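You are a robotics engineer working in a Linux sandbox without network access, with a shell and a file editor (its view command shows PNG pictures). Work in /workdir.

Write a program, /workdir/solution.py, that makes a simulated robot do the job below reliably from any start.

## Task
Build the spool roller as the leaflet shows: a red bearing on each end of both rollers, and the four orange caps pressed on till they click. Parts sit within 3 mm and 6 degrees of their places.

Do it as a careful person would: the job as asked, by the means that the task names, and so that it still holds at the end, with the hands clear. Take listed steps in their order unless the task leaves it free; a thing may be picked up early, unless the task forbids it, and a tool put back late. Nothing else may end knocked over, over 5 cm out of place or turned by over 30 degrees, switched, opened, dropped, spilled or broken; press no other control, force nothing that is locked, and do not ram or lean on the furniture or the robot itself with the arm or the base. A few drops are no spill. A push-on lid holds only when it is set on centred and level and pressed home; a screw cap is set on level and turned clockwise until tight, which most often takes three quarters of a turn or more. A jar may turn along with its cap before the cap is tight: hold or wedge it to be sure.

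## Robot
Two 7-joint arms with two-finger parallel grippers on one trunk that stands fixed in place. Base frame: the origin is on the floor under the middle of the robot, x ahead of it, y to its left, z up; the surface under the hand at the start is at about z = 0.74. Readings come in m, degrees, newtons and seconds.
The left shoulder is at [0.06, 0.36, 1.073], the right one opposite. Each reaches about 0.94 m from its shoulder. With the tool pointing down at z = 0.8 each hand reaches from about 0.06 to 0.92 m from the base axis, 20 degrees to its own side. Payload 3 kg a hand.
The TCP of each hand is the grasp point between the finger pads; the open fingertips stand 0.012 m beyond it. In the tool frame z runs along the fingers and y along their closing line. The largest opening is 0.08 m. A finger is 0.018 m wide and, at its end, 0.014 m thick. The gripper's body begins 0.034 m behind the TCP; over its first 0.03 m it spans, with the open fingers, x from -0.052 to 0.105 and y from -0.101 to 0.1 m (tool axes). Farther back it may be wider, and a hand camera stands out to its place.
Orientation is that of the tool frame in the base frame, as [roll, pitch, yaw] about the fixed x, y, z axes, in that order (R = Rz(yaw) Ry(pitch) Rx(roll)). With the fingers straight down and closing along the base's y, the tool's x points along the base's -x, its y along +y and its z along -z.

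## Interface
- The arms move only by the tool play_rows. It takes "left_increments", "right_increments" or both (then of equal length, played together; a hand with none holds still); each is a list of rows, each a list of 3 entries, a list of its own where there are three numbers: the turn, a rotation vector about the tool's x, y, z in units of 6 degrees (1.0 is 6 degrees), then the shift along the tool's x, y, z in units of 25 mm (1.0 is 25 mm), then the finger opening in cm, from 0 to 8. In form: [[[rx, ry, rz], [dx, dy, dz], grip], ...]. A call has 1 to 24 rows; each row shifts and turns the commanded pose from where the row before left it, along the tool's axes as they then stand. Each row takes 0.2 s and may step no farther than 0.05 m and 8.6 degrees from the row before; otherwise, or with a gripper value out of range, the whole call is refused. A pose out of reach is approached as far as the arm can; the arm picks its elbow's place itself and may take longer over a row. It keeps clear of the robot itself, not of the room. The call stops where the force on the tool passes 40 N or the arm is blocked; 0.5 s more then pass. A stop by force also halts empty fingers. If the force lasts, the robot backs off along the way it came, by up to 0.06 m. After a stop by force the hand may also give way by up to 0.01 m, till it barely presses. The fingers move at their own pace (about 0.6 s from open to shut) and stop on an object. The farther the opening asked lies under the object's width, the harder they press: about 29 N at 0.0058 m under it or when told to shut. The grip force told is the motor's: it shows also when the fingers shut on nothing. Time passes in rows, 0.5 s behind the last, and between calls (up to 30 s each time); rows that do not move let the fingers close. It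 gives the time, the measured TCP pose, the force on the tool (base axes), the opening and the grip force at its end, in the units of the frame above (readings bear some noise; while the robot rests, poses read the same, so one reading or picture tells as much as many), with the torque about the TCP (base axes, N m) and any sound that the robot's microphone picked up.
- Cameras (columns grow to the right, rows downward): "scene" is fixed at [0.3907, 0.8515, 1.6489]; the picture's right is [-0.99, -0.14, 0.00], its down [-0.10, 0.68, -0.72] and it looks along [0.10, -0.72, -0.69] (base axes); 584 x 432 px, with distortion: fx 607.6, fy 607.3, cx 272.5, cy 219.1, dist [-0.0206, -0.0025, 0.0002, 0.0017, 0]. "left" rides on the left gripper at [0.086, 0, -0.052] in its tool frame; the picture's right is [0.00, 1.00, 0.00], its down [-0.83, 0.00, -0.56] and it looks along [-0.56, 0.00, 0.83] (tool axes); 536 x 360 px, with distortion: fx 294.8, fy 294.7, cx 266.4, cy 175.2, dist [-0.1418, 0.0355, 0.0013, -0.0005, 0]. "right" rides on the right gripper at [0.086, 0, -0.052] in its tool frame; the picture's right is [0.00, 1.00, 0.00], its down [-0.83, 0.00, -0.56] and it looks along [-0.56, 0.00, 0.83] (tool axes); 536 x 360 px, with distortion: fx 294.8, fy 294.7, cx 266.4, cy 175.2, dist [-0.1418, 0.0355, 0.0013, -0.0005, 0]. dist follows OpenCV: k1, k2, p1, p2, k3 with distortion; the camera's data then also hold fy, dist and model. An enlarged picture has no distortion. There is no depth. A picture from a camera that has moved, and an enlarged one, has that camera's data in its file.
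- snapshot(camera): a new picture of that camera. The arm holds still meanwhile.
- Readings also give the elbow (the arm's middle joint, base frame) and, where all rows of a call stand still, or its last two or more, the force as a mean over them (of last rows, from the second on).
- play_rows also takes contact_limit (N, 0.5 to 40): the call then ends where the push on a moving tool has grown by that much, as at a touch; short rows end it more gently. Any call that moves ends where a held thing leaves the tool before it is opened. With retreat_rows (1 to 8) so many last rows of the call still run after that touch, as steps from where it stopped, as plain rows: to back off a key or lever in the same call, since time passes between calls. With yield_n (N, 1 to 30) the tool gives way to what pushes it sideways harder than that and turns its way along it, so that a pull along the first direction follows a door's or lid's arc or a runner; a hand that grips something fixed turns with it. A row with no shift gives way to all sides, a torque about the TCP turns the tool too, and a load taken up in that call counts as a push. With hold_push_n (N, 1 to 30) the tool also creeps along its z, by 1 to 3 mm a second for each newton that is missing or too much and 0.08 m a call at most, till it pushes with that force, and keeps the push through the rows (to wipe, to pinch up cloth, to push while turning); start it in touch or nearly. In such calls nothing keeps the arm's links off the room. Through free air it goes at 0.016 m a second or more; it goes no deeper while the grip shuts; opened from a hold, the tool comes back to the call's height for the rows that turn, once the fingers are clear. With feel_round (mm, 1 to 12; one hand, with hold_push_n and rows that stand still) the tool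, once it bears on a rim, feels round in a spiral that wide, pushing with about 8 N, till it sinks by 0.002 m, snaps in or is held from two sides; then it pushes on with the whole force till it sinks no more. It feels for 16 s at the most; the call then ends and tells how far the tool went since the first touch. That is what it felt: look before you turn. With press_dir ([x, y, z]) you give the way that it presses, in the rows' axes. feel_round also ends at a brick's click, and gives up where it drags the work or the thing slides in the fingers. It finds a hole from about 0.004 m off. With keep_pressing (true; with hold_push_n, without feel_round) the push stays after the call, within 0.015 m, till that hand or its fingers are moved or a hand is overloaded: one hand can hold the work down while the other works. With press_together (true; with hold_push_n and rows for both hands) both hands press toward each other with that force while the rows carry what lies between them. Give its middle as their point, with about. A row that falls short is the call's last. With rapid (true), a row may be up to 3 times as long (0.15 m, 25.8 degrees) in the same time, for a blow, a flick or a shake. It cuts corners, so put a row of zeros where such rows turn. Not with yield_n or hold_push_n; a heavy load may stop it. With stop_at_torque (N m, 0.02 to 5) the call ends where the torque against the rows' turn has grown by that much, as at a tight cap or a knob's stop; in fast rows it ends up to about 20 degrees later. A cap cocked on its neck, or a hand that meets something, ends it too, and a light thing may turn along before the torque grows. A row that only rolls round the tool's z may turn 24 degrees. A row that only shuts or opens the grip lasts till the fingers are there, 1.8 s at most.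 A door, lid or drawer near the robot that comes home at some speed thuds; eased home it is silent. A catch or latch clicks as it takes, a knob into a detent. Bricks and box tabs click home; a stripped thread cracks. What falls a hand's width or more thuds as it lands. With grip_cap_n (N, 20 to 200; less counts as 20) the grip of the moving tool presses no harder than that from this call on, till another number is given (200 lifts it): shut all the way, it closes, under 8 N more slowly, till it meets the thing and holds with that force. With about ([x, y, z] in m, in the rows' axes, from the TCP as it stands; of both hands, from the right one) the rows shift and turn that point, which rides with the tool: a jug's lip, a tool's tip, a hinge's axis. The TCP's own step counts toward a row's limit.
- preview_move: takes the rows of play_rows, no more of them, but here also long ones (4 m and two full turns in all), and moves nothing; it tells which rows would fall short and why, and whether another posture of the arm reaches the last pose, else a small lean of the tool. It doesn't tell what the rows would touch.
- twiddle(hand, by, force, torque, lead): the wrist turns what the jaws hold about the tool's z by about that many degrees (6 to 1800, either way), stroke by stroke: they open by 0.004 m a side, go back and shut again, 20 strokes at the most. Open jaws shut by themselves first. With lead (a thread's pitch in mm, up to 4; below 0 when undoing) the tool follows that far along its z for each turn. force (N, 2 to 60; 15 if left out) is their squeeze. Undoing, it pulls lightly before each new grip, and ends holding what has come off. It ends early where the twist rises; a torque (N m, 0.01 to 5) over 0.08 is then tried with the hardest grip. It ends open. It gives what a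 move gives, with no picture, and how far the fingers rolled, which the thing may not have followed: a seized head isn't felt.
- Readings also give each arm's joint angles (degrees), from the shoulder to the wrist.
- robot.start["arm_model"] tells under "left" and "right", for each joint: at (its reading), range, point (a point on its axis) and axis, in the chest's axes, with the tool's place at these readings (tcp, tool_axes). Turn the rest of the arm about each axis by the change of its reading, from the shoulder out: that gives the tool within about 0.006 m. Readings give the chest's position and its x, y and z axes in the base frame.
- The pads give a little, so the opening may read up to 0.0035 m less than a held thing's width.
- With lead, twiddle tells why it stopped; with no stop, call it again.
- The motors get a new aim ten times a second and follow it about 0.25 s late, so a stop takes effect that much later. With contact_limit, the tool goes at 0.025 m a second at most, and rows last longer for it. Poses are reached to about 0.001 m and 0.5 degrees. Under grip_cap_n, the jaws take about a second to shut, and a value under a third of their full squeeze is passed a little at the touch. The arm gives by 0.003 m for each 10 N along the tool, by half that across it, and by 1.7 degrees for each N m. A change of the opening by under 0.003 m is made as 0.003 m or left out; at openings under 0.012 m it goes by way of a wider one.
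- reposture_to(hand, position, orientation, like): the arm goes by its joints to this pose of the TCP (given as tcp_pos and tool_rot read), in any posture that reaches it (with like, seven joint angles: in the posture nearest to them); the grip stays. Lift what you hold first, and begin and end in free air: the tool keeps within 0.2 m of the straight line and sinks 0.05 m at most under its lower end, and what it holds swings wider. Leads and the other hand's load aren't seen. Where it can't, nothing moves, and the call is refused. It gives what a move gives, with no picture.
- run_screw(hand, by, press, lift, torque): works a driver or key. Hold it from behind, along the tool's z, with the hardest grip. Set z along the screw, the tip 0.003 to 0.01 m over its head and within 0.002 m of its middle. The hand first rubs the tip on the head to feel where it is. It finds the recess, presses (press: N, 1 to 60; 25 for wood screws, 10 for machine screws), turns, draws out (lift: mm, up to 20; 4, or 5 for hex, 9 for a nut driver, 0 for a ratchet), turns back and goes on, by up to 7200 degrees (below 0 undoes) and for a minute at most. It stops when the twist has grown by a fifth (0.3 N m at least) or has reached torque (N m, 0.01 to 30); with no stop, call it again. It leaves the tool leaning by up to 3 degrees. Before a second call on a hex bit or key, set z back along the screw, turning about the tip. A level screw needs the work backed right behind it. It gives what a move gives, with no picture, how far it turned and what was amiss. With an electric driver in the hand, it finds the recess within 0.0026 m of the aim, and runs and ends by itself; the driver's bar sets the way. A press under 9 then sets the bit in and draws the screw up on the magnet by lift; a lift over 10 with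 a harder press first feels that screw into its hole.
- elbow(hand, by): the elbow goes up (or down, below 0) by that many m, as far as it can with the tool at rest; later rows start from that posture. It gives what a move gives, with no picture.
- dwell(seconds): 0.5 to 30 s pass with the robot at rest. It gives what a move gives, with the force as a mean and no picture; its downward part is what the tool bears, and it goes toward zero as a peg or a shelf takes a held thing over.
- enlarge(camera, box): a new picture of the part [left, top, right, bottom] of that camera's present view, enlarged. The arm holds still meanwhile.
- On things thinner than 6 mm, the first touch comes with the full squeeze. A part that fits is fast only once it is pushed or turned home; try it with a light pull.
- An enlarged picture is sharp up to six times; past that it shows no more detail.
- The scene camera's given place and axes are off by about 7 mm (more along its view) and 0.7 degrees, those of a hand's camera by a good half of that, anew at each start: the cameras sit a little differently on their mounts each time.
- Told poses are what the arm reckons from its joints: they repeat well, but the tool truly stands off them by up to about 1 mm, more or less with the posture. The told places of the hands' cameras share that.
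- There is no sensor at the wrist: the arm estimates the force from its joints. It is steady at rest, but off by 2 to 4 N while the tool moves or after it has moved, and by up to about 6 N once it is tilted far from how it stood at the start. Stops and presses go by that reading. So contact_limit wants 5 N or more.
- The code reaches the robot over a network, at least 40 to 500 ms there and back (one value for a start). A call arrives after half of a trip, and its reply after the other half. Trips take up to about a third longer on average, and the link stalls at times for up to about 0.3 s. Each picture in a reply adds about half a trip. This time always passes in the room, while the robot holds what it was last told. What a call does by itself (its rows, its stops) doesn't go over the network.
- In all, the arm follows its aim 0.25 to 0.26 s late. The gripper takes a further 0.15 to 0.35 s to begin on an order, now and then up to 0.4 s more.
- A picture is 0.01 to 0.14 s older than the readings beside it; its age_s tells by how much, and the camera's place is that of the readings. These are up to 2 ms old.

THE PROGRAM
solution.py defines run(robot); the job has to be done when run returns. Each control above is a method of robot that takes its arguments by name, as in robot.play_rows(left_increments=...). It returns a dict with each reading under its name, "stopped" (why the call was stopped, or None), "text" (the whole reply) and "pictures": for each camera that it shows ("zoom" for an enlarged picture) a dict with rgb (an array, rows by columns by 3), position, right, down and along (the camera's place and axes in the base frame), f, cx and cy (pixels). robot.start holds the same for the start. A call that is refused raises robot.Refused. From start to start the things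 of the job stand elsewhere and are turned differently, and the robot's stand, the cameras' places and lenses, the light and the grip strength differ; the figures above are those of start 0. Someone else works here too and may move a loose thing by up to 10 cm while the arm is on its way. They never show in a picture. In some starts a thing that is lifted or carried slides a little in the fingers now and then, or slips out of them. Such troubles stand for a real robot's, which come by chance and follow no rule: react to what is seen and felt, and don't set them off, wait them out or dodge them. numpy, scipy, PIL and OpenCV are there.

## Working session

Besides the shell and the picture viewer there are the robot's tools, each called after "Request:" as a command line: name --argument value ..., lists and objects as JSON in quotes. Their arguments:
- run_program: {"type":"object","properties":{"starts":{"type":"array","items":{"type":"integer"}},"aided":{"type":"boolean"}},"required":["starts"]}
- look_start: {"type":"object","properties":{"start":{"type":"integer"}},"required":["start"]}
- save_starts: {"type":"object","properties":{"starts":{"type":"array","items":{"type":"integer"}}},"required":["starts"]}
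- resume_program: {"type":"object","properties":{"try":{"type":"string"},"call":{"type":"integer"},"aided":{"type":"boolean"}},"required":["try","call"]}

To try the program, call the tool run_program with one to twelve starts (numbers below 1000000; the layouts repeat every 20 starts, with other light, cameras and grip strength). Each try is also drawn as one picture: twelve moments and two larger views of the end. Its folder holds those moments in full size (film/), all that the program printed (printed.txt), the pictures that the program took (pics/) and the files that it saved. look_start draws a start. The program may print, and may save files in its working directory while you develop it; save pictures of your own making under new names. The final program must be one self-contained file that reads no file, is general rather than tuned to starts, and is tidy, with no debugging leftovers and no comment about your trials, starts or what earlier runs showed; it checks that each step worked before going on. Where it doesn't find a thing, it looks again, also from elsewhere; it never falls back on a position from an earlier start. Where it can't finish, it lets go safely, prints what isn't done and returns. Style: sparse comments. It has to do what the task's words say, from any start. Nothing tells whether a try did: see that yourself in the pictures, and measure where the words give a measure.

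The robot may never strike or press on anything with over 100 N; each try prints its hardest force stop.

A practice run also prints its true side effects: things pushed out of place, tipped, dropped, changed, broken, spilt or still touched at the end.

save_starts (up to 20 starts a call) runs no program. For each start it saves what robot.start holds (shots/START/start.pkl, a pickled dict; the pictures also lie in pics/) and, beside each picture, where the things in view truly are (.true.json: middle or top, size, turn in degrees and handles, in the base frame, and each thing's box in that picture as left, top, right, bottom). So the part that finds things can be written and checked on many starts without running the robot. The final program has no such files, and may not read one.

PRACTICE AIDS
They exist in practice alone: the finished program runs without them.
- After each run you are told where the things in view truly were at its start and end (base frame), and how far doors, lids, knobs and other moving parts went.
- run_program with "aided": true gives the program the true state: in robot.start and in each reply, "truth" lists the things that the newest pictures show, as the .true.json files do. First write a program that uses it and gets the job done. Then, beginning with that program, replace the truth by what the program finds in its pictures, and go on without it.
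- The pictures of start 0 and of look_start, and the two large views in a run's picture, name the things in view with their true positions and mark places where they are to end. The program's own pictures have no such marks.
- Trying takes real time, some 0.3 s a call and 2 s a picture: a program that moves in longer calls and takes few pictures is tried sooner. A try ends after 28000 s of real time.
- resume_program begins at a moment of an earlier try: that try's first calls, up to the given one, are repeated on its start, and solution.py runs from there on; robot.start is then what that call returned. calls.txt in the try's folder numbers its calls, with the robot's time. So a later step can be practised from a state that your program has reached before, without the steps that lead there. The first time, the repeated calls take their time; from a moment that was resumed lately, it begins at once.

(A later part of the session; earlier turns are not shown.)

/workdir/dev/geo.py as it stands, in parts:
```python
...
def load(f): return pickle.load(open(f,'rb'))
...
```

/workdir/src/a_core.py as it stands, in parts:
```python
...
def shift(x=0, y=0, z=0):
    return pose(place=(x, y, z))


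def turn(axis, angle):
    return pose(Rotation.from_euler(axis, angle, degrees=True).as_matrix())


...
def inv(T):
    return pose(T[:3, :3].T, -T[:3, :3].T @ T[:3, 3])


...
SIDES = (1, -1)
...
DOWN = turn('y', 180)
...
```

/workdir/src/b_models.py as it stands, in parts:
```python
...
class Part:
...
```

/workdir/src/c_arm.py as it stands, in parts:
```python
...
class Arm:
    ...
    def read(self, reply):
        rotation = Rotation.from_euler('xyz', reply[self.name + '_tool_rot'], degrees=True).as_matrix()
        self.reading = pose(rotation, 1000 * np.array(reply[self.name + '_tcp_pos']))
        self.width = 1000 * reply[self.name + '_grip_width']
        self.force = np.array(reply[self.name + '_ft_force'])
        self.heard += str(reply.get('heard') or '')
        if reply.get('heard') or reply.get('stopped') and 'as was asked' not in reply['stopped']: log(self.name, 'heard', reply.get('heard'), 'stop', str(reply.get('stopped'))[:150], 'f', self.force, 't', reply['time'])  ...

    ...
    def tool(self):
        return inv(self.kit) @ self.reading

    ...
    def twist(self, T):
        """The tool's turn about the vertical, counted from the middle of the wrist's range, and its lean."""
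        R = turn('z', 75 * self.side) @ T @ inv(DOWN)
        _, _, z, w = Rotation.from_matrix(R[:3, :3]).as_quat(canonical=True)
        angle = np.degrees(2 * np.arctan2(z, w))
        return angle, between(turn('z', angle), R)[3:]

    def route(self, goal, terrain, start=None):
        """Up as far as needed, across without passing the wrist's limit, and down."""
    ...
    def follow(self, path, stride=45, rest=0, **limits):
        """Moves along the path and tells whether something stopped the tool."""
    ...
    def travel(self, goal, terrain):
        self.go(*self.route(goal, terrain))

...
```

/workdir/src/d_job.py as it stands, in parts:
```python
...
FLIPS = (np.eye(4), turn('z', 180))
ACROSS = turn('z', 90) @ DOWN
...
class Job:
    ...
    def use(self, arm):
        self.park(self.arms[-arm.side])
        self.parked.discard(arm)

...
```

```bash
cd /workdir; cat src/a_core.py
```

```text
"""Builds the spool roller: two rollers, four bearings, four caps. Lengths are in mm, angles in degrees."""
import itertools

import cv2
import numpy as np
from scipy.ndimage import gaussian_filter1d, map_coordinates
from scipy.optimize import least_squares
from scipy.spatial.transform import Rotation


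# ---------------------------------------------------------------- geometry

def pose(rotation=np.eye(3), place=(0, 0, 0)):
    T = np.eye(4)
    T[:3, :3], T[:3, 3] = rotation, place
    return T


def shift(x=0, y=0, z=0):
    return pose(place=(x, y, z))


def turn(axis, angle):
    return pose(Rotation.from_euler(axis, angle, degrees=True).as_matrix())


def nudge(d):
    return pose(Rotation.from_rotvec(d[3:6], degrees=True).as_matrix(), d[:3])


def inv(T):
    return pose(T[:3, :3].T, -T[:3, :3].T @ T[:3, 3])


def apply(T, points):
    return np.asarray(points, float) @ T[:3, :3].T + T[:3, 3]


def between(A, B):
    """Shift and rotation vector that lead from A to B, in A's axes."""
    D = inv(A) @ B
    return np.r_[D[:3, 3], Rotation.from_matrix(D[:3, :3]).as_rotvec(degrees=True)]


def unit(v):
    return np.asarray(v, float) / np.linalg.norm(v)


def distance(A, B):
    return np.linalg.norm(A[:3, 3] - B[:3, 3])


def block(x, y, z):
    return np.array(list(itertools.product(x, y, z)), float)


def ring(radius, y, angles=np.arange(0, 360, 10)):
    a = np.radians(angles)
    return np.stack([radius * np.cos(a), np.full(len(a), y), radius * np.sin(a)], 1)


def prism(outline, y):
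    return np.array([(x, v, z) for x, z in outline for v in y], float)


# ---------------------------------------------------------------- the kit
# Kit axes: origin under the frame's middle on the board, y along the rollers, z up.
# Part axes: as in the finished assembly, with the origin on the roller's axis.

SIDES = (1, -1)
CORNERS = list(itertools.product(SIDES, SIDES))
AXLE_X, AXLE_Z, SEAT_Y = 42, 27.5, 49.4
BOARD_X, BOARD_Y, TABLE_Z = 125, 320, -12
TABLE_HEIGHT = 740

PLATE = ([block((-68, 68), (36 * s, 76 * s), (0, 5.3)) for s in SIDES]
         + [block((52 * s, 68 * s), (-36, 36), (0, 5.3)) for s in SIDES] + [block((-9, 9), (-36, 36), (0, 5.3))])
SADDLES = ([block((17 * a, 68 * a), (41 * b, 59 * b), (0, 35)) for a, b in CORNERS]
           + [block((26 * a, 59 * a), (41 * b, 75 * b), (0, 23)) for a, b in CORNERS])
WALLS = [block((a * AXLE_X - w, a * AXLE_X + w), (41.5 * b, y * b), (0, z))
         for a, b in CORNERS for w, y, z in ((12.5, 45, 34.5), (25, 59, 21))]
STOPS = ([block((51 * a, 75 * a), (76 * b, 83 * b), (0, 6.5)) for a, b in CORNERS]
         + [block((68 * a, 75 * a), (59 * b, 83 * b), (0, 6.5)) for a, b in CORNERS])
RESTS = ([block((-11.5, 21.5), (s * y - 8.5, s * y + 8.5), (0, 7.5)) for s in SIDES for y in (150, 230)]
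         + [block((64, 96), (s * y - 5, s * y + 5), (0, 15)) for s in SIDES for y in (183, 227)])
LABEL = block((-124, -100), (-60, 60), (0, 1))

CAP_FOOT, CAP_TOP = -6, 18.8
CAP = ([block((13.35 * s, 24 * s), (-6.3, 6.3), (CAP_FOOT, CAP_TOP)) for s in SIDES]
       + [prism([(13.35 * s, 5.4), (13.35 * s, CAP_TOP), (5.4 * s, CAP_TOP), (5.4 * s, 13.35)], (-6.3, 6.3)) for s in SIDES]
       + [block((-9.15, 9.15), (-6.3, 6.3), (8.4, CAP_TOP))])
ROLLER = ([np.r_[ring(10, -35), ring(10, 35)]]
          + [np.r_[ring(10, 35 * s), ring(14, 38 * s), ring(14, 39.6 * s), ring(13.6, 40 * s)] for s in SIDES])
SHAFTS = [np.r_[ring(5, 40 * s), ring(5, 56 * s)] for s in SIDES]
BEARING = [np.r_[ring(13, -4), ring(13, 4)]]
SEALS = {s: [np.r_[ring(11.08, 3.3 * s, np.arange(a, a + 31, 10)), ring(7.42, 3.3 * s, (a, a + 30))]
             for a in range(0, 360, 30)] for s in SIDES}

# ---------------------------------------------------------------- the gripper, in tool axes

DOWN = turn('y', 180)
CAMERA = pose(np.array([[0, 1, 0], [-0.8273, 0, -0.5617], [-0.5617, 0, 0.8273]]).T, (86, 0, -52))


def finger_blocks(opening):
    h = opening / 2
    return [block(x, (s * h, s * (h + thick)), z) for s in SIDES
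            for x, thick, z in (((-9.5, 9.5), 14.5, (-8, 12)), ((-11, 11), 27, (-36, -8)))]


def gripper_blocks(opening):
    return finger_blocks(opening) + [block((-32, 32), (-102, 102), (-110, -34)), block((-55, -30), (-16, 16), (-95, -60)),
                                     block((30, 107), (-18, 18), (-75, -36))]


# ---------------------------------------------------------------- pictures

class View:
    """An undistorted picture from a hand's camera. Points and poses are in the kit's axes."""

    def __init__(self, arm, rgb, f, centre):
        self.arm, self.reading, self.width = arm, arm.reading, arm.width
        self.rgb, self.f, self.centre = rgb.astype(np.float32), f, np.array(centre)
        self.size = np.array(rgb.shape[1::-1])
        self.images = {}

    @property
    def tool(self):
        return inv(self.arm.kit) @ self.reading

    @property
    def camera(self):
        return self.tool @ CAMERA @ self.arm.mount

    @property
    def fingers(self):
        return moved(self.tool, finger_blocks(self.width + 1))

    def project(self, points, camera=None):
        p = apply(inv(self.camera if camera is None else camera), points)
        return p[..., :2] / np.maximum(p[..., 2:], 1) * self.f + self.centre

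    def scale(self, point):
        """Pixels to a millimetre at this point."""
        return self.f / max(apply(inv(self.camera), point)[2], 1)

    def shows(self, points, margin=0):
        pixels = self.project(points)
        return ((pixels > margin) & (pixels < self.size - margin)).all(-1)

    def on_plane(self, pixel, height):
        camera = self.camera
        ray = camera[:3, :3] @ np.r_[(pixel - self.centre) / self.f, 1]
        return camera[:3, 3] + ray * (height - camera[2, 3]) / min(ray[2], -1e-3)

    def image(self, model):
        if model not in self.images:
            colours = cv2.GaussianBlur(self.rgb, (0, 0), 0.6) * self.arm.gains
            self.images[model] = model.image(*colours.transpose(2, 0, 1)).astype(np.float32)
        return self.images[model]

    def draw(self, solids):
        camera = self.camera
        return draw([self.project(s, camera) for s in solids], self.size)


def moved(T, solids):
    return [apply(T, s) for s in solids]


def draw(corner_sets, size):
    mask = np.zeros((size[1], size[0]), np.uint8)
    for corners in corner_sets:
        hull = cv2.convexHull(np.clip(corners, -5000, 5000).astype(np.float32))
        cv2.fillConvexPoly(mask, np.round(hull * 16).astype(np.int32), 1, cv2.LINE_8, 4)
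    return mask


def contour(view, solids, hidden, gap=4):
    """Points on the visible outline of convex solids, with their outward normals in the picture."""
    points, normals = [np.zeros((0, 3))], [np.zeros((0, 2))]
    for solid in solids:
        flat = view.project(solid)
        hull = cv2.convexHull(flat.astype(np.float32), returnPoints=False)[:, 0]
        edge = flat[np.roll(hull, -1)] - flat[hull]
        length = np.linalg.norm(edge, axis=1) + 1e-9
        ends = np.cumsum(length)
        along = np.arange(gap / 2, ends[-1], gap)
        i = np.searchsorted(ends, along)
        t = (1 - (ends[i] - along) / length[i])[:, None]
        points.append(solid[hull[i]] * (1 - t) + solid[np.roll(hull, -1)[i]] * t)
        normals.append(edge[i, ::-1] * (1, -1) / length[i, None])
    points, normals = np.concatenate(points), np.concatenate(normals)
    pixels = view.project(points)
    own, cover = view.draw(solids), view.draw(hidden)
    keep = ((pixels > 6) & (pixels < view.size - 7)).all(1)
    for mask, step in ((own, 2), (own, 3.5), (cover, -3), (cover, 3)):
        u, v = np.clip(np.round(pixels + step * normals), 0, view.size - 1).astype(int).T
        keep &= mask[v, u] == 0
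    return points[keep], normals[keep]


def behind(boxes, points, eye):
    """Which of the points the boxes hide from the eye."""
    low, high = ((bound(boxes, axis=1)[:, None] - points) / (eye - points + 1e-9) for bound in (np.min, np.max))
    return (np.maximum(np.minimum(low, high).max(2), 0) < np.maximum(low, high).min(2)).any(0)


def find_edges(image, pixels, normals, reach, least):
    """Where the image falls off most steeply along each normal; with several channels, where it changes most."""
    steps = np.arange(-reach - 3, reach + 3.01, 0.5)
    across = normals[:, ::-1] * (1, -1)
    q = (pixels[:, None, None] + steps[:, None, None] * normals[:, None, None]
         + np.arange(-1.5, 2)[:, None] * across[:, None, None])
    slopes = [gaussian_filter1d(map_coordinates(c, [q[..., 1], q[..., 0]], order=1, mode='nearest').mean(2), 2, axis=1, order=1)
              for c in np.atleast_3d(image).transpose(2, 0, 1)]
    slope = 2 * (-slopes[0] if len(slopes) == 1 else np.linalg.norm(slopes, axis=0))
    i = (slope * (1 - 0.4 * (steps / (reach + 3)) ** 2))[:, 6:-6].argmax(1) + 6
    a, b, c = (slope[np.arange(len(i)), i + k] for k in (-1, 0, 1))
    offset = steps[i] + 0.5 * np.clip(0.5 * (a - c) / np.minimum(a - 2 * b + c, -1e-9), -1, 1)
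    return pixels + offset[:, None] * normals, b > least


class Edges:
    """Points of a thing at T, each paired with the edge that a view shows near it."""

    def __init__(self, view, model, T, points, normals, reach):
        scale = view.scale(T[:3, 3])
        source = Colours if reach <= model.fine else model
        found, good = find_edges(view.image(source), view.project(points), normals, max(2, round(reach * scale)), source.edge)
        self.view, self.tried, self.noise = view, len(points), max(1, 0.25 * scale)
        self.points, self.found, self.normals = apply(inv(T), points[good]), found[good], normals[good]
        self.camera, self.unmounted = view.camera, view.tool @ CAMERA

    def misses(self, T, mount=None):
        pixels = self.view.project(apply(T, self.points), self.camera if mount is None else self.unmounted @ mount)
        return ((pixels - self.found) * self.normals).sum(1) / self.noise


def outline_edges(model, T, views, reach, hidden=()):
    edges = []
    for view in views:
        if view.shows(T[:3, 3], -100):
            points, normals = contour(view, moved(T, model.solids(view, T)), [*moved(T, model.covers), *view.fingers, *hidden])
            seen = ~behind(WALLS, points, view.camera[:3, 3]) if model is Roller else np.ones(len(points), bool)
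            if seen.any():
                edges.append(Edges(view, model, T, points[seen], normals[seen], reach))
    return edges


def solve(misses, x, spread, tolerance):
    """Robust least squares. Neighbouring edge points err together, so that all of them count as about twenty."""
    for _ in range(3):
        now = misses(x)
        weight = np.sqrt(min(1, 20 / len(now)) / (1 + (now / max(0.7, tolerance)) ** 2)) / 0.4
        x = least_squares(lambda x: np.r_[weight * misses(x), x / spread], x, method='lm', max_nfev=8 * len(x)).x
    return x


def fit(model, T, views, reaches, spread, hidden=(), axes=np.eye(4)):
    """Refines T, which may be off by spread along and about the axes. Gives the pose and the share of its outline seen."""
    pivot = pose(axes[:3, :3], apply(T, model.middle))
    local = inv(pivot) @ T
    x, share = np.zeros(7), 0
    for reach in reaches:
        edges = outline_edges(model, pivot @ nudge(x) @ local, views, reach, hidden)
        if sum(len(e.points) for e in edges) < 10:
            return T, 0

        def misses(x):
            P = pivot @ nudge(x) @ local
            return np.concatenate([e.misses(P) + x[6] / e.noise for e in edges])

        x = solve(misses, x, np.r_[spread, 0.5], reach)
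        share = (abs(misses(x)) < 1.3).sum() / sum(e.tried for e in edges)
    return pivot @ nudge(x) @ local, share


def calibrate(arm, views):
    """Fits the camera's place on its mount and the kit's pose together, from the frame and the open fingertips."""
    x, share = np.r_[np.zeros(6), between(np.eye(4), arm.mount)], 0
    tips = np.array([(7.3, s * (arm.width / 2 + y), 11.2) for s in SIDES for y in np.arange(3, 9.1)])
    up = np.tile((0.0, -1.0), (len(tips), 1))
    for reach in (20, 14, 9, 5, 3, 2, 1.5, 1.5):
        frame = outline_edges(Frame, nudge(x), views, reach)
        fingers = [Edges(v, Frame, v.tool, apply(v.tool, tips), up, reach) for v in views if reach <= 5]
        if sum(len(e.points) for e in frame) < 50:
            return 0

        def misses(x):
            kit, mount = nudge(x), nudge(x[6:])
            return np.concatenate([e.misses(kit, mount) for e in frame] + [e.misses(e.view.tool, mount) for e in fingers])

        x = solve(misses, x, np.array([30, 30, 0.1 if reach > 5 else 20, 0.01, 0.01, 10, 15, 15, 15, 1, 1, 1]), reach)
        arm.mount = nudge(x[6:])
        share = (abs(misses(x)) < 1.3).sum() / sum(e.tried for e in frame + fingers)
    arm.kit = arm.kit @ nudge(x)
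    return share
```

```bash
cd /workdir; cat src/b_models.py; cat dev/dbg.py; cat dev/build.sh; cat dev/sub.py; cat dev/lg.sh
```

```text
# ---------------------------------------------------------------- what things look like

BOARD_COLOUR = np.array([1, 0.93, 0.78])


def ramp(value, zero, one):
    return np.clip((value - zero) / (one - zero), 0, 1)


def warmth(r, g):
    return (r - g) / (r + g + 0.3)


def yellowness(r, g, b):
    return (g - b) / np.maximum(r - g, 0.01)


def on_board(points):
    return (abs(points[..., 0]) < BOARD_X) & (abs(points[..., 1]) < BOARD_Y)


def resting_turns(faces, leans, step):
    tilts = [np.eye(4)] + [turn(axis, s * lean) for lean in leans for axis in 'xy' for s in SIDES]
    return [turn('z', yaw) @ tilt @ face for face, span in faces for tilt in tilts for yaw in range(0, span, step)]


class Model:
    covers, middle, edge, doubt, fine = [], (0, 0, 0), 0.08, 1, 0

    @classmethod
    def solids(cls, view, T):
        return cls.shape


class Colours(Model):
    edge = 0.012

    @staticmethod
    def image(r, g, b):
        return np.dstack([r, g, b])


class Frame(Model):
    shape, covers, edge = PLATE, SADDLES + STOPS, 0.04

    @staticmethod
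    def image(r, g, b):
        return -(r + g + b) / 3


class Cap(Model):
    name, shape, body, middle, size, least = 'cap', CAP, CAP, (0, 0, 6.4), 28, 0.6
    spread = (5, 5, 5, 15, 15, 15)
    turns = resting_turns([(turn('x', 90), 360), (np.eye(4), 180), (turn('x', 180), 180), (turn('y', 90), 360)], [28], 15)

    @staticmethod
    def image(r, g, b):
        return ramp(warmth(r, g), 0.04, 0.25) * ramp(yellowness(r, g, b), 0.15, 0.35)


class Bearing(Model):
    name, body, size, least, doubt = 'bearing', BEARING, 14, 0.4, 0.4
    spread = (2, 2, 0.3, 1, 1, 8)
    turns = resting_turns([(np.eye(4), 180)], [], 15) + [turn('x', 90)]

    @staticmethod
    def solids(view, T):
        """The red seal that faces the camera, without the part that a cradle may hide."""
        facing = unit((inv(T) @ view.camera)[:3, 3])[1]
        seal = SEALS[1 if facing > 0 else -1] if abs(facing) > 0.22 else []
        return [s for s in seal if T[2, 3] > 18 or T[2, :3] @ s.mean(0) > -4]

    @staticmethod
    def image(r, g, b):
        warm, yellow = warmth(r, g), yellowness(r, g, b)
        orange = cv2.erode(((warm > 0.17) & (yellow > 0.4)).astype(np.uint8), np.ones((3, 3)))
        return ramp(warm, 0.03, 0.18) * ramp(yellow, 0.5, 0.3) * (1 - cv2.dilate(orange, np.ones((7, 7))))


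class Roller(Model):
    name, shape, covers, body, size, least = 'roller', ROLLER, SHAFTS, ROLLER + SHAFTS, 45, 0.4
    spread, fine = (5, 5, 2, 2, 2, 8), 1.5
    turns = resting_turns([(np.eye(4), 180)], [], 6)

    @staticmethod
    def image(r, g, b):
        blue = cv2.GaussianBlur(b / (r + 0.01), (0, 0), 0.8)
        return ramp(blue, 0.795, 0.845) * ramp(blue, 0.98, 0.92) * ramp(g / np.percentile(g, 85), 0.43, 0.57)


class Part:
    def __init__(self, model, place):
        self.model, self.place, self.misses = model, place, 0

    @property
    def body(self):
        return moved(self.place, self.model.body)

    @property
    def middle(self):
        return apply(self.place, self.model.middle)


def spun(T, up):
    """The same round part, turned about its axis so that its z is nearest to up."""
    axis = T[:3, 1]
    x = np.cross(axis, up)
    if np.linalg.norm(x) < 0.1:
        return T
    return pose(np.stack([unit(x), axis, np.cross(unit(x), axis)], 1), T[:3, 3])


def lies_flat(T):
    return abs(T[2, :3]).max() > 0.9999


def settled(model, T, tilt=5, height=2):
    """A cap that nearly lies on a face does lie on it."""
    if model is not Cap:
        return spun(T, (0, 0, 1))
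    k = abs(T[2, :3]).argmax()
    normal = T[:3, k] * np.sign(T[2, k])
    middle = apply(T, model.middle)
    level = shift(*middle) @ nudge(np.r_[0, 0, 0, np.degrees(np.cross(normal, (0, 0, 1)))]) @ shift(*-middle) @ T
    gap = apply(level, np.concatenate(CAP))[:, 2].min() - (0 if on_board(middle) else TABLE_Z)
    return shift(z=-gap) @ level if normal[2] > np.cos(np.radians(tilt)) and abs(gap) < height else T


# ---------------------------------------------------------------- finding things

def board_gains(view):
    """Gains that give the bare board its usual colour in this camera."""
    grid = block(np.arange(-90, 91, 10), np.r_[-300:-99:10, 100:301:10], [0])
    u, v = view.project(grid[view.shows(grid, 2)]).astype(int).T
    return (BOARD_COLOUR / np.median(view.rgb[v, u], axis=0)).astype(np.float32)


def spot_frame(view):
    """How well the frame's outline matches in a view of the table from above, and its rough pose."""
    top = TABLE_HEIGHT - TABLE_Z
    origin, cell = np.array([150, -500]), 2
    grid = block(origin[0] + cell * np.arange(400), origin[1] + cell * np.arange(500), [top + 5])
    u, v = view.project(grid).reshape(400, 500, 2).astype(np.float32).transpose(2, 0, 1)
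    grey = view.rgb.mean(2)
    plan = cv2.remap(np.minimum(grey, np.percentile(grey, 70)), u, v, cv2.INTER_LINEAR, borderValue=float(np.median(grey)))
    best = (0, None)
    for yaw in range(-44, 45, 4):
        dark = draw([apply(turn('z', yaw), s)[:, 1::-1] / cell + 50 for s in PLATE], (101, 101))
        _, score, _, (j, i) = cv2.minMaxLoc(cv2.matchTemplate(plan, 1 - dark.astype(np.float32), cv2.TM_CCOEFF_NORMED))
        if score > best[0]:
            best = (score, shift(*(origin + cell * np.array([i + 50, j + 50])), top) @ turn('z', yaw))
    return best


def evidence(model, view, ignored=()):
    """Above 0 where the view shows the model's colour, below 0 where it does not, 0 where it cannot tell."""
    image = np.clip(4 * view.image(model) - 2, -model.doubt, 1)
    image[cv2.dilate(view.draw([*view.fingers, *ignored]), np.ones((5, 5))) > 0] = 0
    return image


def agreement(model, T, views, images):
    """The evidence inside the model's outline, less what spills around it, as a share of the outline's area."""
    score, area = 0, 0
    for view, image in zip(views, images):
        if view.shows(T[:3, 3]):
            scale = view.scale(T[:3, 3])
            inside = view.draw(moved(T, model.solids(view, T)))
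            near, far = (cv2.dilate(inside, np.ones((2 * int(mm * scale + 0.5) + 1,) * 2)) for mm in (1, 3.5))
            score += (image[inside > 0].sum() - 0.5 * np.maximum(image[far > near], 0).sum()) / scale ** 2
            area += np.count_nonzero(image[inside > 0]) / scale ** 2
    return score / max(area, 0.2 * model.size ** 2)


def guesses(model, near, views, images):
    """Resting poses around a point that best explain the evidence in all views at once."""
    span = np.linspace(-1, 1, 33) * (model.size + 6)
    levels = np.array([TABLE_Z, 0, 5, 10, 15, 21, 27])
    floors = block(near[0] + span, near[1] + span, levels)
    cluttered = (abs(floors[:, 0]) < 100) & (abs(floors[:, 1]) < 100)
    floors = floors[cluttered | (floors[:, 2] <= 5)]
    windows = []
    for view, image in zip(views, images):
        if view.shows(near):
            shrink = 30 / (view.scale(near) * (model.size + 6))
            matrix = np.c_[np.eye(2) * shrink, 90 - shrink * view.project(near)]
            windows.append((view, view.camera, matrix, cv2.warpAffine(image, matrix, (181, 181))))
    found = []
    for rotation in model.turns:
        corners = apply(rotation, np.concatenate(model.body))
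        bottom = corners[:, 2].min()
        places = floors - (0, 0, bottom)
        T, total = shift(*near) @ rotation, np.zeros(len(places))
        for view, camera, matrix, window in windows:
            outline = [(view.project(s, camera) - view.project(near, camera)) * matrix[0, 0] + 40
                       for s in moved(T, model.solids(view, T))]
            match = cv2.matchTemplate(window, draw(outline, (81, 81)).astype(np.float32), cv2.TM_CCORR)
            u, v = (view.project(places, camera) * matrix[0, 0] + matrix[:, 2] - 40).T
            total += map_coordinates(match, [v, u], order=1)
        total *= np.where(floors[:, 2] > 0, 0.92 - 0.002 * floors[:, 2], 1)
        total[(floors[:, 2] < 0) & on_board(places + corners[corners[:, 2] < bottom + 3].mean(0))] = -1
        found.append((total.max(), shift(*places[total.argmax()]) @ rotation))
    return [T for _, T in sorted(found, key=lambda f: -f[0])[:5]]


def search(model, views, ignored, wanted):
    """All things of one kind that the views show at places which `wanted` accepts."""
    images = [evidence(model, v, ignored) for v in views]
    found = []
    for view, image in zip(views, images):
        patches = (image > 0).astype(np.uint8)
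        if model is not Bearing:
            patches = cv2.morphologyEx(patches, cv2.MORPH_OPEN, np.ones((7, 7)))
        for _ in range(40):
            count, labels, stats, centres = cv2.connectedComponentsWithStats(patches)
            if count < 2:
                break
            i = 1 + stats[1:, cv2.CC_STAT_AREA].argmax()
            patch, near = labels == i, view.on_plane(centres[i], 10)
            area = stats[i, cv2.CC_STAT_AREA] / view.scale(near) ** 2
            if wanted(near) and 0.15 < area / model.size ** 2 < 4:
                fitted = [fit(model, T, views, (4, 2, 1), model.spread, ignored)[0] for T in guesses(model, near, views, images)]
                score, T = max(((agreement(model, T, views, images) + 0.04 * lies_flat(T), T)
                                for T in fitted + [settled(model, T, 20, 4) for T in fitted]), key=lambda f: f[0])
                log('   ?', model.name, near, round(area), round(score, 2), T[:3, 3])  # DBG
                part = Part(model, settled(model, T))
                if score > model.least and all(np.linalg.norm(part.middle - p.middle) > 7 for p in found):
                    found.append(part)
                    for v, im in zip(views, images):
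                        im[cv2.dilate(v.draw(part.body), np.ones((5, 5))) > 0] = 0
                    if (image[patch] == 0).any():
                        patch = image <= 0
            patches[patch] = 0
    return found


# ---- debugging
import pickle
np.set_printoptions(precision=2, suppress=True, linewidth=170)
_n = [0, 0]; _truth = []; _log = []
def log(*a):
    _log.append(' '.join(str(round(float(x), 2)) if isinstance(x, (float, np.floating)) else str(x) for x in a))
    open('log.txt', 'a').write(_log[-1] + '\n')
def troubles():
    import traceback; log('TROUBLE', traceback.format_exc().splitlines()[-1]); _n[1] += 1
    if _n[1] > MAXT: raise Trouble('too many')
def note_truth(r):
    t = r.get('truth') or []
    _truth[:] = [q for q in _truth if all(np.linalg.norm(np.subtract(q['centre'], u['centre'])) > 0.01 for u in t)][-30:] + list(t)
def off_truth(arm, part):
    key = {'cap': 'orange', 'bearing': 'red', 'roller': 'white'}[part.model.name]
    c = [apply(arm.kit, part.middle) - 1000 * np.array(q['centre']) for q in _truth if key in q['name']]
    return min(c, key=np.linalg.norm).round(1) if c else ''
def keep(tag, *views, model=None, T=None):
    _n[0] += 1
    out = [dict(rgb=cv2.imencode('.png', v.rgb.astype(np.uint8))[1], f=v.f, centre=v.centre, reading=v.reading, width=v.width, kit=v.arm.kit, mount=v.arm.mount, gains=v.arm.gains, side=v.arm.side) for v in views]
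    pickle.dump((out, model and model.__name__, T), open(f'v{_n[0]:03d}_{tag}.pkl', 'wb'))
MAXT = 3
#!/bin/bash
cd /workdir
if [ "$1" = final ]; then for f in src/*.py; do cat $f; echo; done | grep -v '# DBG' | python3 -c "import sys,re; print(re.sub(r'\n{4,}','\n\n\n',sys.stdin.read()).rstrip())" > solution.py
else (for f in src/*.py; do cat $f; echo; done; cat dev/dbg.py; echo "MAXT = ${1:-3}"; [ -n "$2" ] && cat $2) > solution.py; fi
python3 -c "import time;t=time.time();exec(open('solution.py').read());print('ok',round(time.time()-t,1))"; wc -l solution.py
def sub(f, a, b):
    f = '/workdir/src/' + {'a': 'a_core', 'b': 'b_models', 'c': 'c_arm', 'd': 'd_job'}[f] + '.py'
    s = open(f).read(); assert s.count(a) == 1, (f, s.count(a), a); open(f, 'w').write(s.replace(a, b))
#!/bin/bash
grep -v '^   ?' /workdir/runs/$1/log.txt | sed 's/stopped in row.* f \[/f [/; s/  */ /g; s/<run_path>.//' | cut -c1-${W:-170}
```

```bash
cd /workdir; for s in 3 7 9; do echo == $s; W=200 dev/lg.sh 017_start$s | tail -22; done; tail -12 runs/017_start9/calls.txt | cut -c1-250
```

```text
== 3
left go error [-136.83 -173.31 91.6 6.26 -27.25 26.49]
left go error [-136.19 -171.12 91.3 5.73 -26.85 26.32]
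left go error [-134.07 -168.57 90.2 5.88 -26.49 25.74]
TROUBLE Trouble: the left arm cannot reach its goal
left go error [-130.96 -165.75 89.5 5.31 -26.2 25.27]
left go error [-129.12 -164.19 89.6 4.89 -25.97 24.92]
left go error [-127.35 -162.28 88.8 4.34 -25.67 24.55]
TROUBLE Trouble: the left arm cannot reach its goal
left go error [-124.88 -159.38 87.9 4.04 -24.99 23.52]
left go error [-122.19 -156.84 88. 3.6 -24.66 23.18]
left go error [-121.48 -154.57 88.1 3.49 -24.67 22.69]
TROUBLE Trouble: the left arm cannot reach its goal
left go error [-119.08 -151.89 87.1 2.85 -23.86 22.35]
left go error [-116.88 -149.69 86. 2.42 -23.63 21.9 ]
left go error [-115.82 -146.8 85.8 2.58 -23.17 21.31]
TROUBLE Trouble: the left arm cannot reach its goal
left go error [-112.64 -144.6 84.9 2.07 -22.95 20.95]
left go error [-110.52 -142.62 84.8 1.53 -22.62 20.5 ]
left go error [-109.74 -140.29 84.7 1.12 -22.38 20.15]
left go error [-107.55 -137.53 84. 1.3 -21.92 19.56]
left go error [-105.64 -136.05 83.9 0.76 -21.59 19.11]
left go error [-103.8 -133.78 83.4 0.26 -21.36 18.75]
== 7
right go error [-164.4 154.93 106. -7.82 -29.2 -28.95]
right go error [-161.5 152.74 105.5 -7.34 -28.89 -28.23]
right go error [-158.11 150.33 103.8 -7.16 -28.4 -27.69]
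TROUBLE Trouble: the right arm cannot reach its goal
right go error [-151.46 145.24 100.3 -6. -27.3 -26.15]
right go error [-148. 142.48 100.3 -5.3 -26.83 -25.76]
right go error [-145.38 140.71 99.3 -5.24 -26.32 -25.24]
TROUBLE Trouble: the right arm cannot reach its goal
right go error [-139.94 135.55 96.9 -3.87 -25.35 -24.11]
right go error [-137.18 133.64 95.6 -3.73 -24.85 -23.56]
right go error [-134.63 131.1 95.6 -3.62 -24.86 -23.07]
TROUBLE Trouble: the right arm cannot reach its goal
right go error [-132.37 128.98 94. -3.09 -24.12 -22.28]
right go error [-129.82 127.84 93.2 -2.52 -24.12 -21.88]
right go error [-127.49 125.65 93.1 -2.31 -23.63 -21.41]
TROUBLE Trouble: the right arm cannot reach its goal
right go error [-125.09 124.24 92.2 -1.72 -23.12 -20.96]
right go error [-123.11 121.41 91.1 -1.63 -22.61 -20.52]
right go error [-121.13 120.14 91.2 -1.53 -22.61 -20.02]
right go error [-117.95 117.52 89.5 -0.89 -22.2 -19.65]
right go error [-116.53 116.25 89.7 -0.7 -21.7 -19.18]
right go error [-114.55 114.98 88.6 -0.14 -21.69 -18.8 ]
== 9
right go error [-168.79 161.43 85.2 -4.68 -23.82 -23.66]
right go error [-165.82 160.02 85.3 -4.24 -23.5 -23.31]
right go error [-162.78 157.26 84.1 -3.68 -23.08 -22.48]
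TROUBLE Trouble: the right arm cannot reach its goal
right go error [-158.53 153.73 84.5 -3.25 -22.75 -22.14]
right go error [-155.7 151.04 84.1 -2.74 -22.42 -21.4 ]
right go error [-152.31 149.06 83.2 -2.64 -22.43 -20.91]
TROUBLE Trouble: the right arm cannot reach its goal
right go error [-149.41 146.72 82.4 -2.18 -21.99 -20.48]
right go error [-146.37 144.39 82.3 -1.73 -21.65 -20.04]
right go error [-144.04 141.35 82.1 -1.29 -21.31 -19.61]
TROUBLE Trouble: the right arm cannot reach its goal
right go error [-141.35 139.51 82. -1.2 -21.31 -19.11]
right go error [-138.38 137.53 81.5 -1.18 -20.58 -18.68]
right go error [-136.54 134.99 80.4 -0.75 -20.23 -18.25]
TROUBLE Trouble: the right arm cannot reach its goal
right go error [-133.43 132.58 80.4 -0.3 -19.88 -17.72]
right go error [-131.03 130.74 80.1 -0.21 -19.88 -17.22]
right go error [-129.4 128.83 80. 0.2 -19.53 -16.89]
right go error [-126.43 126.85 78.9 0.54 -19.17 -16.96]
right go error [-124.24 124.8 78.9 0.62 -19.17 -16.47]
right go error [-121.83 123.11 79. 1.14 -18.82 -16.02]
241 313.7 s play_rows
242 314.6 s play_rows
243 315.3 s play_rows
244 316.1 s play_rows
245 317.5 s play_rows
246 318.4 s play_rows
247 319.1 s play_rows
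248 319.9 s play_rows
249 323.6 s play_rows
250 324.6 s play_rows
251 325.4 s play_rows
252 326.2 s play_rows
```

```bash
cd /workdir; W=200 dev/lg.sh 017_start9 | grep -n "" | sed -n '/go error/q;p' | tail -12; sed -n 205,240p runs/017_start9/calls.txt | tr '\n' ';'; python3 - <<'E'
import pickle
s=pickle.load(open('/workdir/shots/0/start.pkl','rb'))
print([k for k in s]); 
import pprint; pprint.pprint(s['arm_model'])
E
```

```text
109:right press 2.09 [ 0.2 0.8 -1.4] snap
110:right offset cap [-0.04 -0.54 -0.19 -1.1 -0.17 -0.23] 0.96
111:=== filled cap 1 -1
112:plan right cap [ -98.92 -153.06 6.3 ] cost 2.5 1.0 lean 0 twist -124
113:right recheck [0.14 0.01 0.76 0.05 0.05 0.19] 1.0 0.95
114: truth [ 0.3 -0.1 -0.5]
115:right at grasp [-0.61 -0.1 0.64 -0. 0.1 0.1 ]
116:right grip cap w 47.8 for 48
117: preview left hand would fall short: row 9, 10, 11 (row 9: the arm would meet the other arm; short by 0.014 m and 1.0 degrees; no clear posture reaches the last pose from here; it does with the tool t
118: preview left hand would fall short: row 10, 11 (row 10: the arm would meet the other arm; short by 0.01 m and 1.0 degrees; no clear posture reaches the last pose from here; it does with the tool turn
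119:right in hand [ 0.58 0.17 -0.77 0.32 0.15 0.59] 0.96
120:left grip cap w 47.5 for 48
205 269.0 s play_rows;206 270.4 s play_rows;207 270.4 s enlarge;208 270.9 s preview_move;209 276.0 s play_rows;210 276.1 s enlarge;211 277.6 s play_rows;212 279.2 s play_rows;213 280.9 s play_rows;214 282.3 s play_rows;215 282.5 s preview_move;216 282.6 s preview_move;217 282.6 s preview_move;218 282.7 s preview_move;219 282.8 s preview_move;220 282.9 s preview_move;221 288.3 s play_rows;222 289.2 s play_rows;223 293.4 s play_rows;224 293.5 s enlarge;225 295.0 s play_rows;226 296.3 s play_rows;227 298.0 s play_rows;228 299.2 s play_rows;229 301.0 s play_rows;230 303.1 s play_rows;231 303.9 s play_rows;232 304.7 s play_rows;233 306.1 s play_rows;234 306.9 s play_rows;235 307.7 s play_rows;236 308.5 s play_rows;237 309.9 s play_rows;238 310.8 s play_rows;239 311.5 s play_rows;240 312.3 s play_rows;['stopped', 'text', 'time', 'left_tcp_pos', 'left_tool_rot', 'left_ft_force', 'left_moment', 'left_grip_width', 'left_grip_force', 'left_joint angles', 'left_elbow', 'right_tcp_pos', 'right_tool_rot', 'right_ft_force', 'right_moment', 'right_grip_width', 'right_grip_force', 'right_joint angles', 'right_elbow', 'chest position', 'chest axes', 'pictures', 'arm_model']
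{'left': {'at': [20.5, -6.14, 5.19, 121.53, 0.63, 64.61, 25.41],
          'axis': [[0.0, 0.0, -1.0],
                   [0.3503, 0.9366, 0.0],
                   [0.1002, -0.0375, -0.9943],
                   [0.4331, 0.9013, 0.0097],
                   [-0.8159, 0.3875, 0.4291],
                   [0.4289, 0.9034, -0.0003],
                   [0.0005, 0.0001, 1.0]],
          'point': [[0.06, 0.36, 0.0],
                    [0.06, 0.36, 0.0],
                    [0.0283, 0.3718, 0.3142],
                    [0.1022, 0.3362, 0.323],
                    [0.4471, 0.1714, 0.2327],
                    [0.4471, 0.1714, 0.2327],
                    [0.5266, 0.1337, 0.1257]],
          'range': [[-164.0, 164.0],
                    [-99.0, 99.0],
                    [-164.0, 164.0],
                    [6.0, 174.0],
                    [-164.0, 164.0],
                    [-33.0, 179.0],
                    [-209.0, 119.0]],
          'slides': [False, False, False, False, False, False, False],
          'tcp': [0.5265, 0.1337, 0.0257],
          'tool_axes': [[-1.0, -0.0002, 0.0005],
                        [-0.0002, 1.0, -0.0001],
                        [-0.0005, -0.0001, -1.0]]},
 'right': {'at': [1.28, -10.08, 3.81, 132.57, 0.8, 57.48, 4.62],
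           'axis': [[0.0, 0.0, 1.0],
                    [-0.0224, 0.9997, 0.0],
                    [-0.1749, -0.0039, 0.9846],
                    [-0.0878, 0.9961, -0.0116],
                    [0.8405, 0.0678, -0.5376],
                    [-0.0803, 0.9968, 0.0002],
                    [0.0001, 0.0002, -1.0]],
           'point': [[0.06, -0.36, 0.0],
                     [0.06, -0.36, 0.0],
                     [0.0047, -0.3612, 0.3111],
                     [0.0856, -0.3539, 0.3255],
                     [0.4525, -0.3232, 0.1887],
                     [0.4525, -0.3232, 0.1887],
                     [0.5402, -0.3161, 0.0817]],
           'range': [[-164.0, 164.0],
                     [-99.0, 99.0],
                     [-164.0, 164.0],
                     [6.0, 174.0],
                     [-164.0, 164.0],
                     [-33.0, 179.0],
                     [-209.0, 119.0]],
           'slides': [False, False, False, False, False, False, False],
           'tcp': [0.5402, -0.3161, -0.0183],
           'tool_axes': [[-1.0, 0.0002, -0.0001],
                         [0.0002, 1.0, 0.0002],
                         [0.0001, 0.0002, -1.0]]}}
```

```bash
cd /workdir; cp solution.py dev/sol_017.py; cat > solution.py <<'E'
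def run(robot):
    s = robot.start
    print(s['text'])
    r = robot.play_rows(right_increments=[[[0,0,0],[0,0,-0.5],6]])
    print(r['text'])
    for k in r:
        if 'joint' in k or 'elbow' in k: print(k, r[k])
    r = robot.reposture_to(hand='right', position=[0.4,-0.56,1.02], orientation=[180,0,-135], like=[1.3, -10.1, 3.8, 132.6, 0.8, 57.5, 4.6])
    print(r['text'])
E
```

```text
(no output)
```

Request:
resume_program --try "017_start9" --call 236

```text
start 9: the program ran to its end; ended at 314 s after 2 calls; force stops 0; side effects: roller cap2 is still touched; picture: runs/018_start9/film.png
truly, at the start (base frame, m): white roller middle [0.56, 0.175, 0.771], turned -179.0 degrees; white roller middle [0.56, -0.235, 0.771], turned -179.0 degrees; red ball bearing middle [0.485, 0.12, 0.765], turned 179.0 degrees; red ball bearing middle [0.485, 0.2, 0.765], turned 179.0 degrees; red ball bearing middle [0.485, -0.18, 0.765], turned 179.0 degrees; red ball bearing middle [0.485, -0.26, 0.765], turned 179.0 degrees; orange bearing cap middle [0.367, 0.09, 0.758], turned -119.0 degrees; orange bearing cap middle [0.511, 0.294, 0.757], turned 90.0 degrees; orange bearing cap middle [0.381, -0.183, 0.758], turned -48.0 degrees; orange bearing cap middle [0.496, -0.287, 0.758], turned 91.0 degrees; blue cloth middle [0.664, 0.415, 0.763], its own corners [[0.587, 0.439, 0.741], [0.594, 0.326, 0.747], [0.741, 0.449, 0.741], [0.648, 0.477, 0.758]], 21% lying open; black roller frame middle [0.48, -0.03, 0.769], turned -90.0 degrees; spool roller kit board middle [0.48, -0.03, 0.753], turned -90.0 degrees; leaflet middle [0.767, 0.04, 0.873], turned -97.0 degrees
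truly, at the end (base frame, m): white roller middle [0.438, -0.029, 0.78], turned 180.0 degrees; white roller middle [0.522, -0.03, 0.78], turned 180.0 degrees; red ball bearing middle [0.438, 0.019, 0.78], turned -178.0 degrees; red ball bearing middle [0.522, 0.019, 0.78], turned 178.0 degrees; red ball bearing middle [0.438, -0.079, 0.78], turned -180.0 degrees; orange bearing cap middle [0.522, -0.079, 0.787], turned 90.0 degrees; orange bearing cap middle [0.511, 0.294, 0.757], turned 90.0 degrees; orange bearing cap middle [0.41, -0.001, 0.844], turned -90.0 degrees; orange bearing cap middle [0.522, 0.019, 0.787], turned -90.0 degrees; black roller frame middle [0.48, -0.03, 0.769], turned -90.0 degrees; spool roller kit board middle [0.48, -0.03, 0.753], turned -90.0 degrees; leaflet middle [0.767, 0.04, 0.873], turned -97.0 degrees
 0.9368]
right_tool_rot: [-178.4, 22.4, -113.5]
right_ft_force: [-1.3, 1.0, -0.4]
right_moment: [-0.04, -0.11, -0.14]
right_grip_width: 0.0617
right_grip_force: 0.0
right_joint angles: [-90.4, 13.0, 78.4, 139.9, -163.2, -32.7, 87.2]
right_elbow: [0.14, -0.448, 1.377]
right hand out of reach, approached as far as the arm can: row 1 (row 1: joint 5, 6 at its end (1 is at the shoulder); short by 0.035 m and 5.0 degrees)
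right joints allow a turn about the tool's z of: [30.0, -290.0]
chest position: [-0.0003, -0.0002, 1.0728]
chest axes: [[1.0, 0.0, 0.0001], [0.0, 1.0, 0.0], [-0.0001, 0.0, 1.0]]
time: 309.3
left_tcp_pos: [0.4101, 0.0081, 0.8545]
left_tool_rot: [-179.9, 45.2, 89.5]
left_ft_force: [1.0, 1.7, 1.2]
left_moment: [0.04, 0.19, 0.09]
left_grip_width: 0.0475
left_grip_force: 27.3
left_joint angles: [56.6, 13.7, -16.3, 141.5, 102.3, 37.0, -142.5]
left_elbow: [0.163, 0.246, 1.3611]
right_tcp_pos: [0.4014, -0.348, 0.9403]
right_tool_rot: [-177.6, 22.2, -113.2]
right_ft_force: [0.4, 0.8, -0.6]
right_moment: [-0.1, -0.01, -0.01]
right_grip_width: 0.0617
right_grip_force: 0.1
right_joint angles: [-94.8, 12.9, 83.0, 140.3, -164.0, -32.5, 87.8]
right_elbow: [0.135, -0.447, 1.3789]
right hand out of reach, approached as far as the arm can: row 1 (row 1: joint 5, 6 at its end (1 is at the shoulder); short by 0.008 m and 1.0 degrees)
right joints allow a turn about the tool's z of: [30.0, -290.0]
chest position: [-0.0002, -0.0001, 1.0728]
chest axes: [[1.0, 0.0, 0.0], [0.0, 1.0, -0.0001], [0.0, 0.0001, 1.0]]
left_joint angles [56.6, 13.7, -16.3, 141.5, 102.3, 37.0, -142.5]
left_elbow [0.163, 0.246, 1.3611]
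right_joint angles [-94.8, 12.9, 83.0, 140.3, -164.0, -32.5, 87.8]
right_elbow [0.135, -0.447, 1.3789]
right joints allow a turn about the tool's z of [30.0, -290.0]
time: 314.3
left_tcp_pos: [0.41, 0.0081, 0.8545]
left_tool_rot: [-179.9, 45.2, 89.5]
left_ft_force: [0.4, 1.8, 1.4]
left_moment: [0.04, 0.12, 0.04]
left_grip_width: 0.0475
left_grip_force: 27.2
left_joint angles: [56.6, 13.7, -16.3, 141.5, 102.3, 37.0, -142.5]
left_elbow: [0.163, 0.246, 1.3611]
right_tcp_pos: [0.4, -0.5601, 1.0201]
right_tool_rot: [180.0, 0.0, -134.8]
right_ft_force: [0.4, 0.7, -0.2]
right_moment: [-0.08, -0.1, 0.08]
right_grip_width: 0.0617
right_grip_force: 0.0
right_joint angles: [25.0, -38.1, -53.4, 148.7, -34.4, 61.3, -48.7]
right_elbow: [-0.0539, -0.4861, 1.3519]
chest position: [-0.0002, -0.0001, 1.0728]
chest axes: [[1.0, 0.0, 0.0], [0.0, 1.0, -0.0001], [0.0, 0.0001, 1.0]]
```

```bash
cd /workdir; cat > dev/x_flip.py <<'E'
def run(robot):
    job = Job(robot)
    fr = [q for q in robot.start['truth'] if 'frame' in q['name']][0]
    c = 1000*np.array(fr['centre'])
    kit = shift(c[0], c[1], 752)
    print('kit', c)
    for a in job.arms.values(): a.kit = kit
    job.located = True
    job.loose = [Part(Roller, shift(80, s*205, 19)) for s in SIDES]
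    def J(arm, tag):
        r = robot.dwell(seconds=0.5)
        print(tag, arm.tool[:3,3].round(), np.round(r[arm.name+'_joint angles']).astype(int))
    giver = job.arms[-1]
    job.use(giver)
    terrain = job.terrain()
    for x, y in ((-70, 190), (-70, 0), (0, 190)):
        giver.opening = 48
        giver.travel(shift(-99,-153,45) @ turn('z', -124+75) @ DOWN, terrain)
        J(giver, 'grasp')
        g = shift(z=-4) @ turn('x', 90) @ ACROSS @ shift(z=-7.7)
        cap = shift(x, y * giver.side, 90) @ turn('x', 45 * giver.side)
        offers = [cap @ f2 @ flip @ g for flip in FLIPS for f2 in [np.eye(4)]]
        offer = min(offers, key=lean_of)
        offer = min((offer, offer @ turn('z', 180)), key=lambda T: abs(giver.twist(T)[0]))
        path = giver.route(offer, terrain)
        for i in range(0, len(path), 3):
            giver.follow(path[i:i+3]); J(giver, 'to offer')
        home = inv(kit) @ shift(400, 560 * giver.side, 1020) @ turn('z', -45 * giver.side) @ DOWN
        path = giver.route(home, terrain)
        for i in range(0, len(path), 3):
            giver.follow(path[i:i+3]); J(giver, 'to park')
        r = robot.reposture_to(hand='right', position=[0.4,-0.56,1.02], orientation=[180,0,-135], like=robot.start['right_joint angles'])
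        giver.read(r); giver.aim = giver.reading
        J(giver, 'reposture')
E
dev/build.sh 3 dev/x_flip.py
```

```text
ok 0.7
1403 solution.py
```

Request:
run_program --starts '[9]' --aided true

```text
start 9: the program ran to its end; ended at 112 s after 85 calls; force stops 0; side effects: none; picture: runs/019_start9/film.png
truly, at the start (base frame, m): white roller middle [0.56, 0.175, 0.771], turned -179.0 degrees; white roller middle [0.56, -0.235, 0.771], turned -179.0 degrees; red ball bearing middle [0.485, 0.12, 0.765], turned 179.0 degrees; red ball bearing middle [0.485, 0.2, 0.765], turned 179.0 degrees; red ball bearing middle [0.485, -0.18, 0.765], turned 179.0 degrees; red ball bearing middle [0.485, -0.26, 0.765], turned 179.0 degrees; orange bearing cap middle [0.367, 0.09, 0.758], turned -119.0 degrees; orange bearing cap middle [0.511, 0.294, 0.757], turned 90.0 degrees; orange bearing cap middle [0.381, -0.183, 0.758], turned -48.0 degrees; orange bearing cap middle [0.496, -0.287, 0.758], turned 91.0 degrees; blue cloth middle [0.664, 0.415, 0.763], its own corners [[0.587, 0.439, 0.741], [0.594, 0.326, 0.747], [0.741, 0.449, 0.741], [0.648, 0.477, 0.758]], 21% lying open; black roller frame middle [0.48, -0.03, 0.769], turned -90.0 degrees; spool roller kit board middle [0.48, -0.03, 0.753], turned -90.0 degrees; leaflet middle [0.767, 0.04, 0.873], turned -97.0 degrees
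truly, at the end (base frame, m): white roller middle [0.56, 0.175, 0.771], turned -179.0 degrees; white roller middle [0.56, -0.235, 0.771], turned -179.0 degrees; red ball bearing middle [0.485, 0.12, 0.765], turned 179.0 degrees; red ball bearing middle [0.485, 0.2, 0.765], turned 179.0 degrees; red ball bearing middle [0.485, -0.18, 0.765], turned 179.0 degrees; red ball bearing middle [0.485, -0.26, 0.765], turned 179.0 degrees; orange bearing cap middle [0.367, 0.09, 0.758], turned -119.0 degrees; orange bearing cap middle [0.511, 0.294, 0.757], turned 90.0 degrees; orange bearing cap middle [0.381, -0.183, 0.758], turned -48.0 degrees; orange bearing cap middle [0.496, -0.287, 0.758], turned 91.0 degrees; blue cloth middle [0.664, 0.415, 0.763], its own corners [[0.587, 0.439, 0.741], [0.594, 0.326, 0.747], [0.741, 0.449, 0.741], [0.648, 0.477, 0.758]], 21% lying open
6.] [ -45   14   56  152 -140    4  119]
to offer [ -78. -185.   86.] [ -63   29   65  150 -156    4  101]
to offer [ -74. -192.   86.] [ -65   42   60  143 -161   -8   77]
to offer [ -71. -198.   93.] [ -57   48   51  132 -161  -27   59]
to offer [ -71. -198.   93.] [ -57   48   51  132 -161  -27   59]
to park [ -73. -266.  128.] [ -62   29   47  138 -150  -31   54]
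to park [ -74. -324.  158.] [ -77   22   61  137 -163  -33   75]
to park [ -74. -332.  160.] [ -78   20   61  138 -163  -33   75]
to park [ -74. -339.  160.] [ -78   19   60  138 -162  -32   76]
reposture [ -80. -530.  268.] [ 25 -38 -53 149 -34  61 -48]
grasp [ -98. -152.   45.] [ 45  10 -13 160  14  10  68]
to offer [ -95. -138.   86.] [ 50   2 -20 161 -13  15  77]
to offer [ -91. -116.   87.] [ 52   4 -22 160 -36  11  80]
to offer [-85. -95.  87.] [ 61   8 -34 156 -70   2  91]
to offer [-81. -74.  87.] [   8   12   18  146 -120    4  118]
to offer [-77. -52.  87.] [ -24   24   51  141 -145    7  115]
to offer [-74. -30.  87.] [ -35   41   58  136 -156    2   96]
to offer [-69.  -8.  93.] [ -31   51   54  125 -154  -13   73]
to offer [-69.  -8.  93.] [ -31   51   54  125 -154  -13   73]
to park [-70. -84. 118.] [ -40   36   52  136 -141  -16   63]
to park [ -72. -194.  155.] [ -52   15   51  142 -141  -26   69]
to park [ -75. -289.  186.] [ -84   12   78  139 -164  -32   95]
to park [ -76. -298.  186.] [ -86   11   79  139 -164  -33   94]
to park [ -75. -307.  186.] [ -87   10   78  139 -163  -33   93]
to park [ -75. -307.  186.] [ -87   10   78  139 -163  -33   93]
reposture [ -80. -530.  268.] [ 25 -38 -53 149 -35  61 -48]
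grasp [-101. -152.   46.] [ 45  10 -12 161  15  10  66]
to offer [ -90. -158.   87.] [ 48   1 -21 162 -13  15  74]
to offer [ -76. -164.   87.] [ 46   3 -25 162 -39   8  74]
to offer [ -61. -171.   87.] [ 54   9 -42 157 -78  -4  85]
to offer [ -46. -178.   87.] [ -27   15   37  145 -139    0  119]
to offer [ -31. -185.   88.] [ -52   30   56  141 -156   -1  103]
to offer [ -16. -191.   87.] [ -55   43   55  131 -165  -14   85]
to offer [  -2. -196.   92.] [ -48   51   48  118 -164  -33   65]
to offer [  -2. -196.   92.] [ -48   51   48  118 -164  -33   65]
to park [ -17. -264.  128.] [ -57   37   50  125 -164  -33   72]
to park [ -23. -288.  140.] [ -60   31   50  128 -162  -33   73]
to park [ -25. -297.  143.] [ -61   30   51  128 -164  -33   76]
to park [ -25. -306.  142.] [ -62   29   50  128 -164  -32   76]
reposture [ -80. -530.  268.] [ 25 -38 -53 149 -35  61 -48]
```

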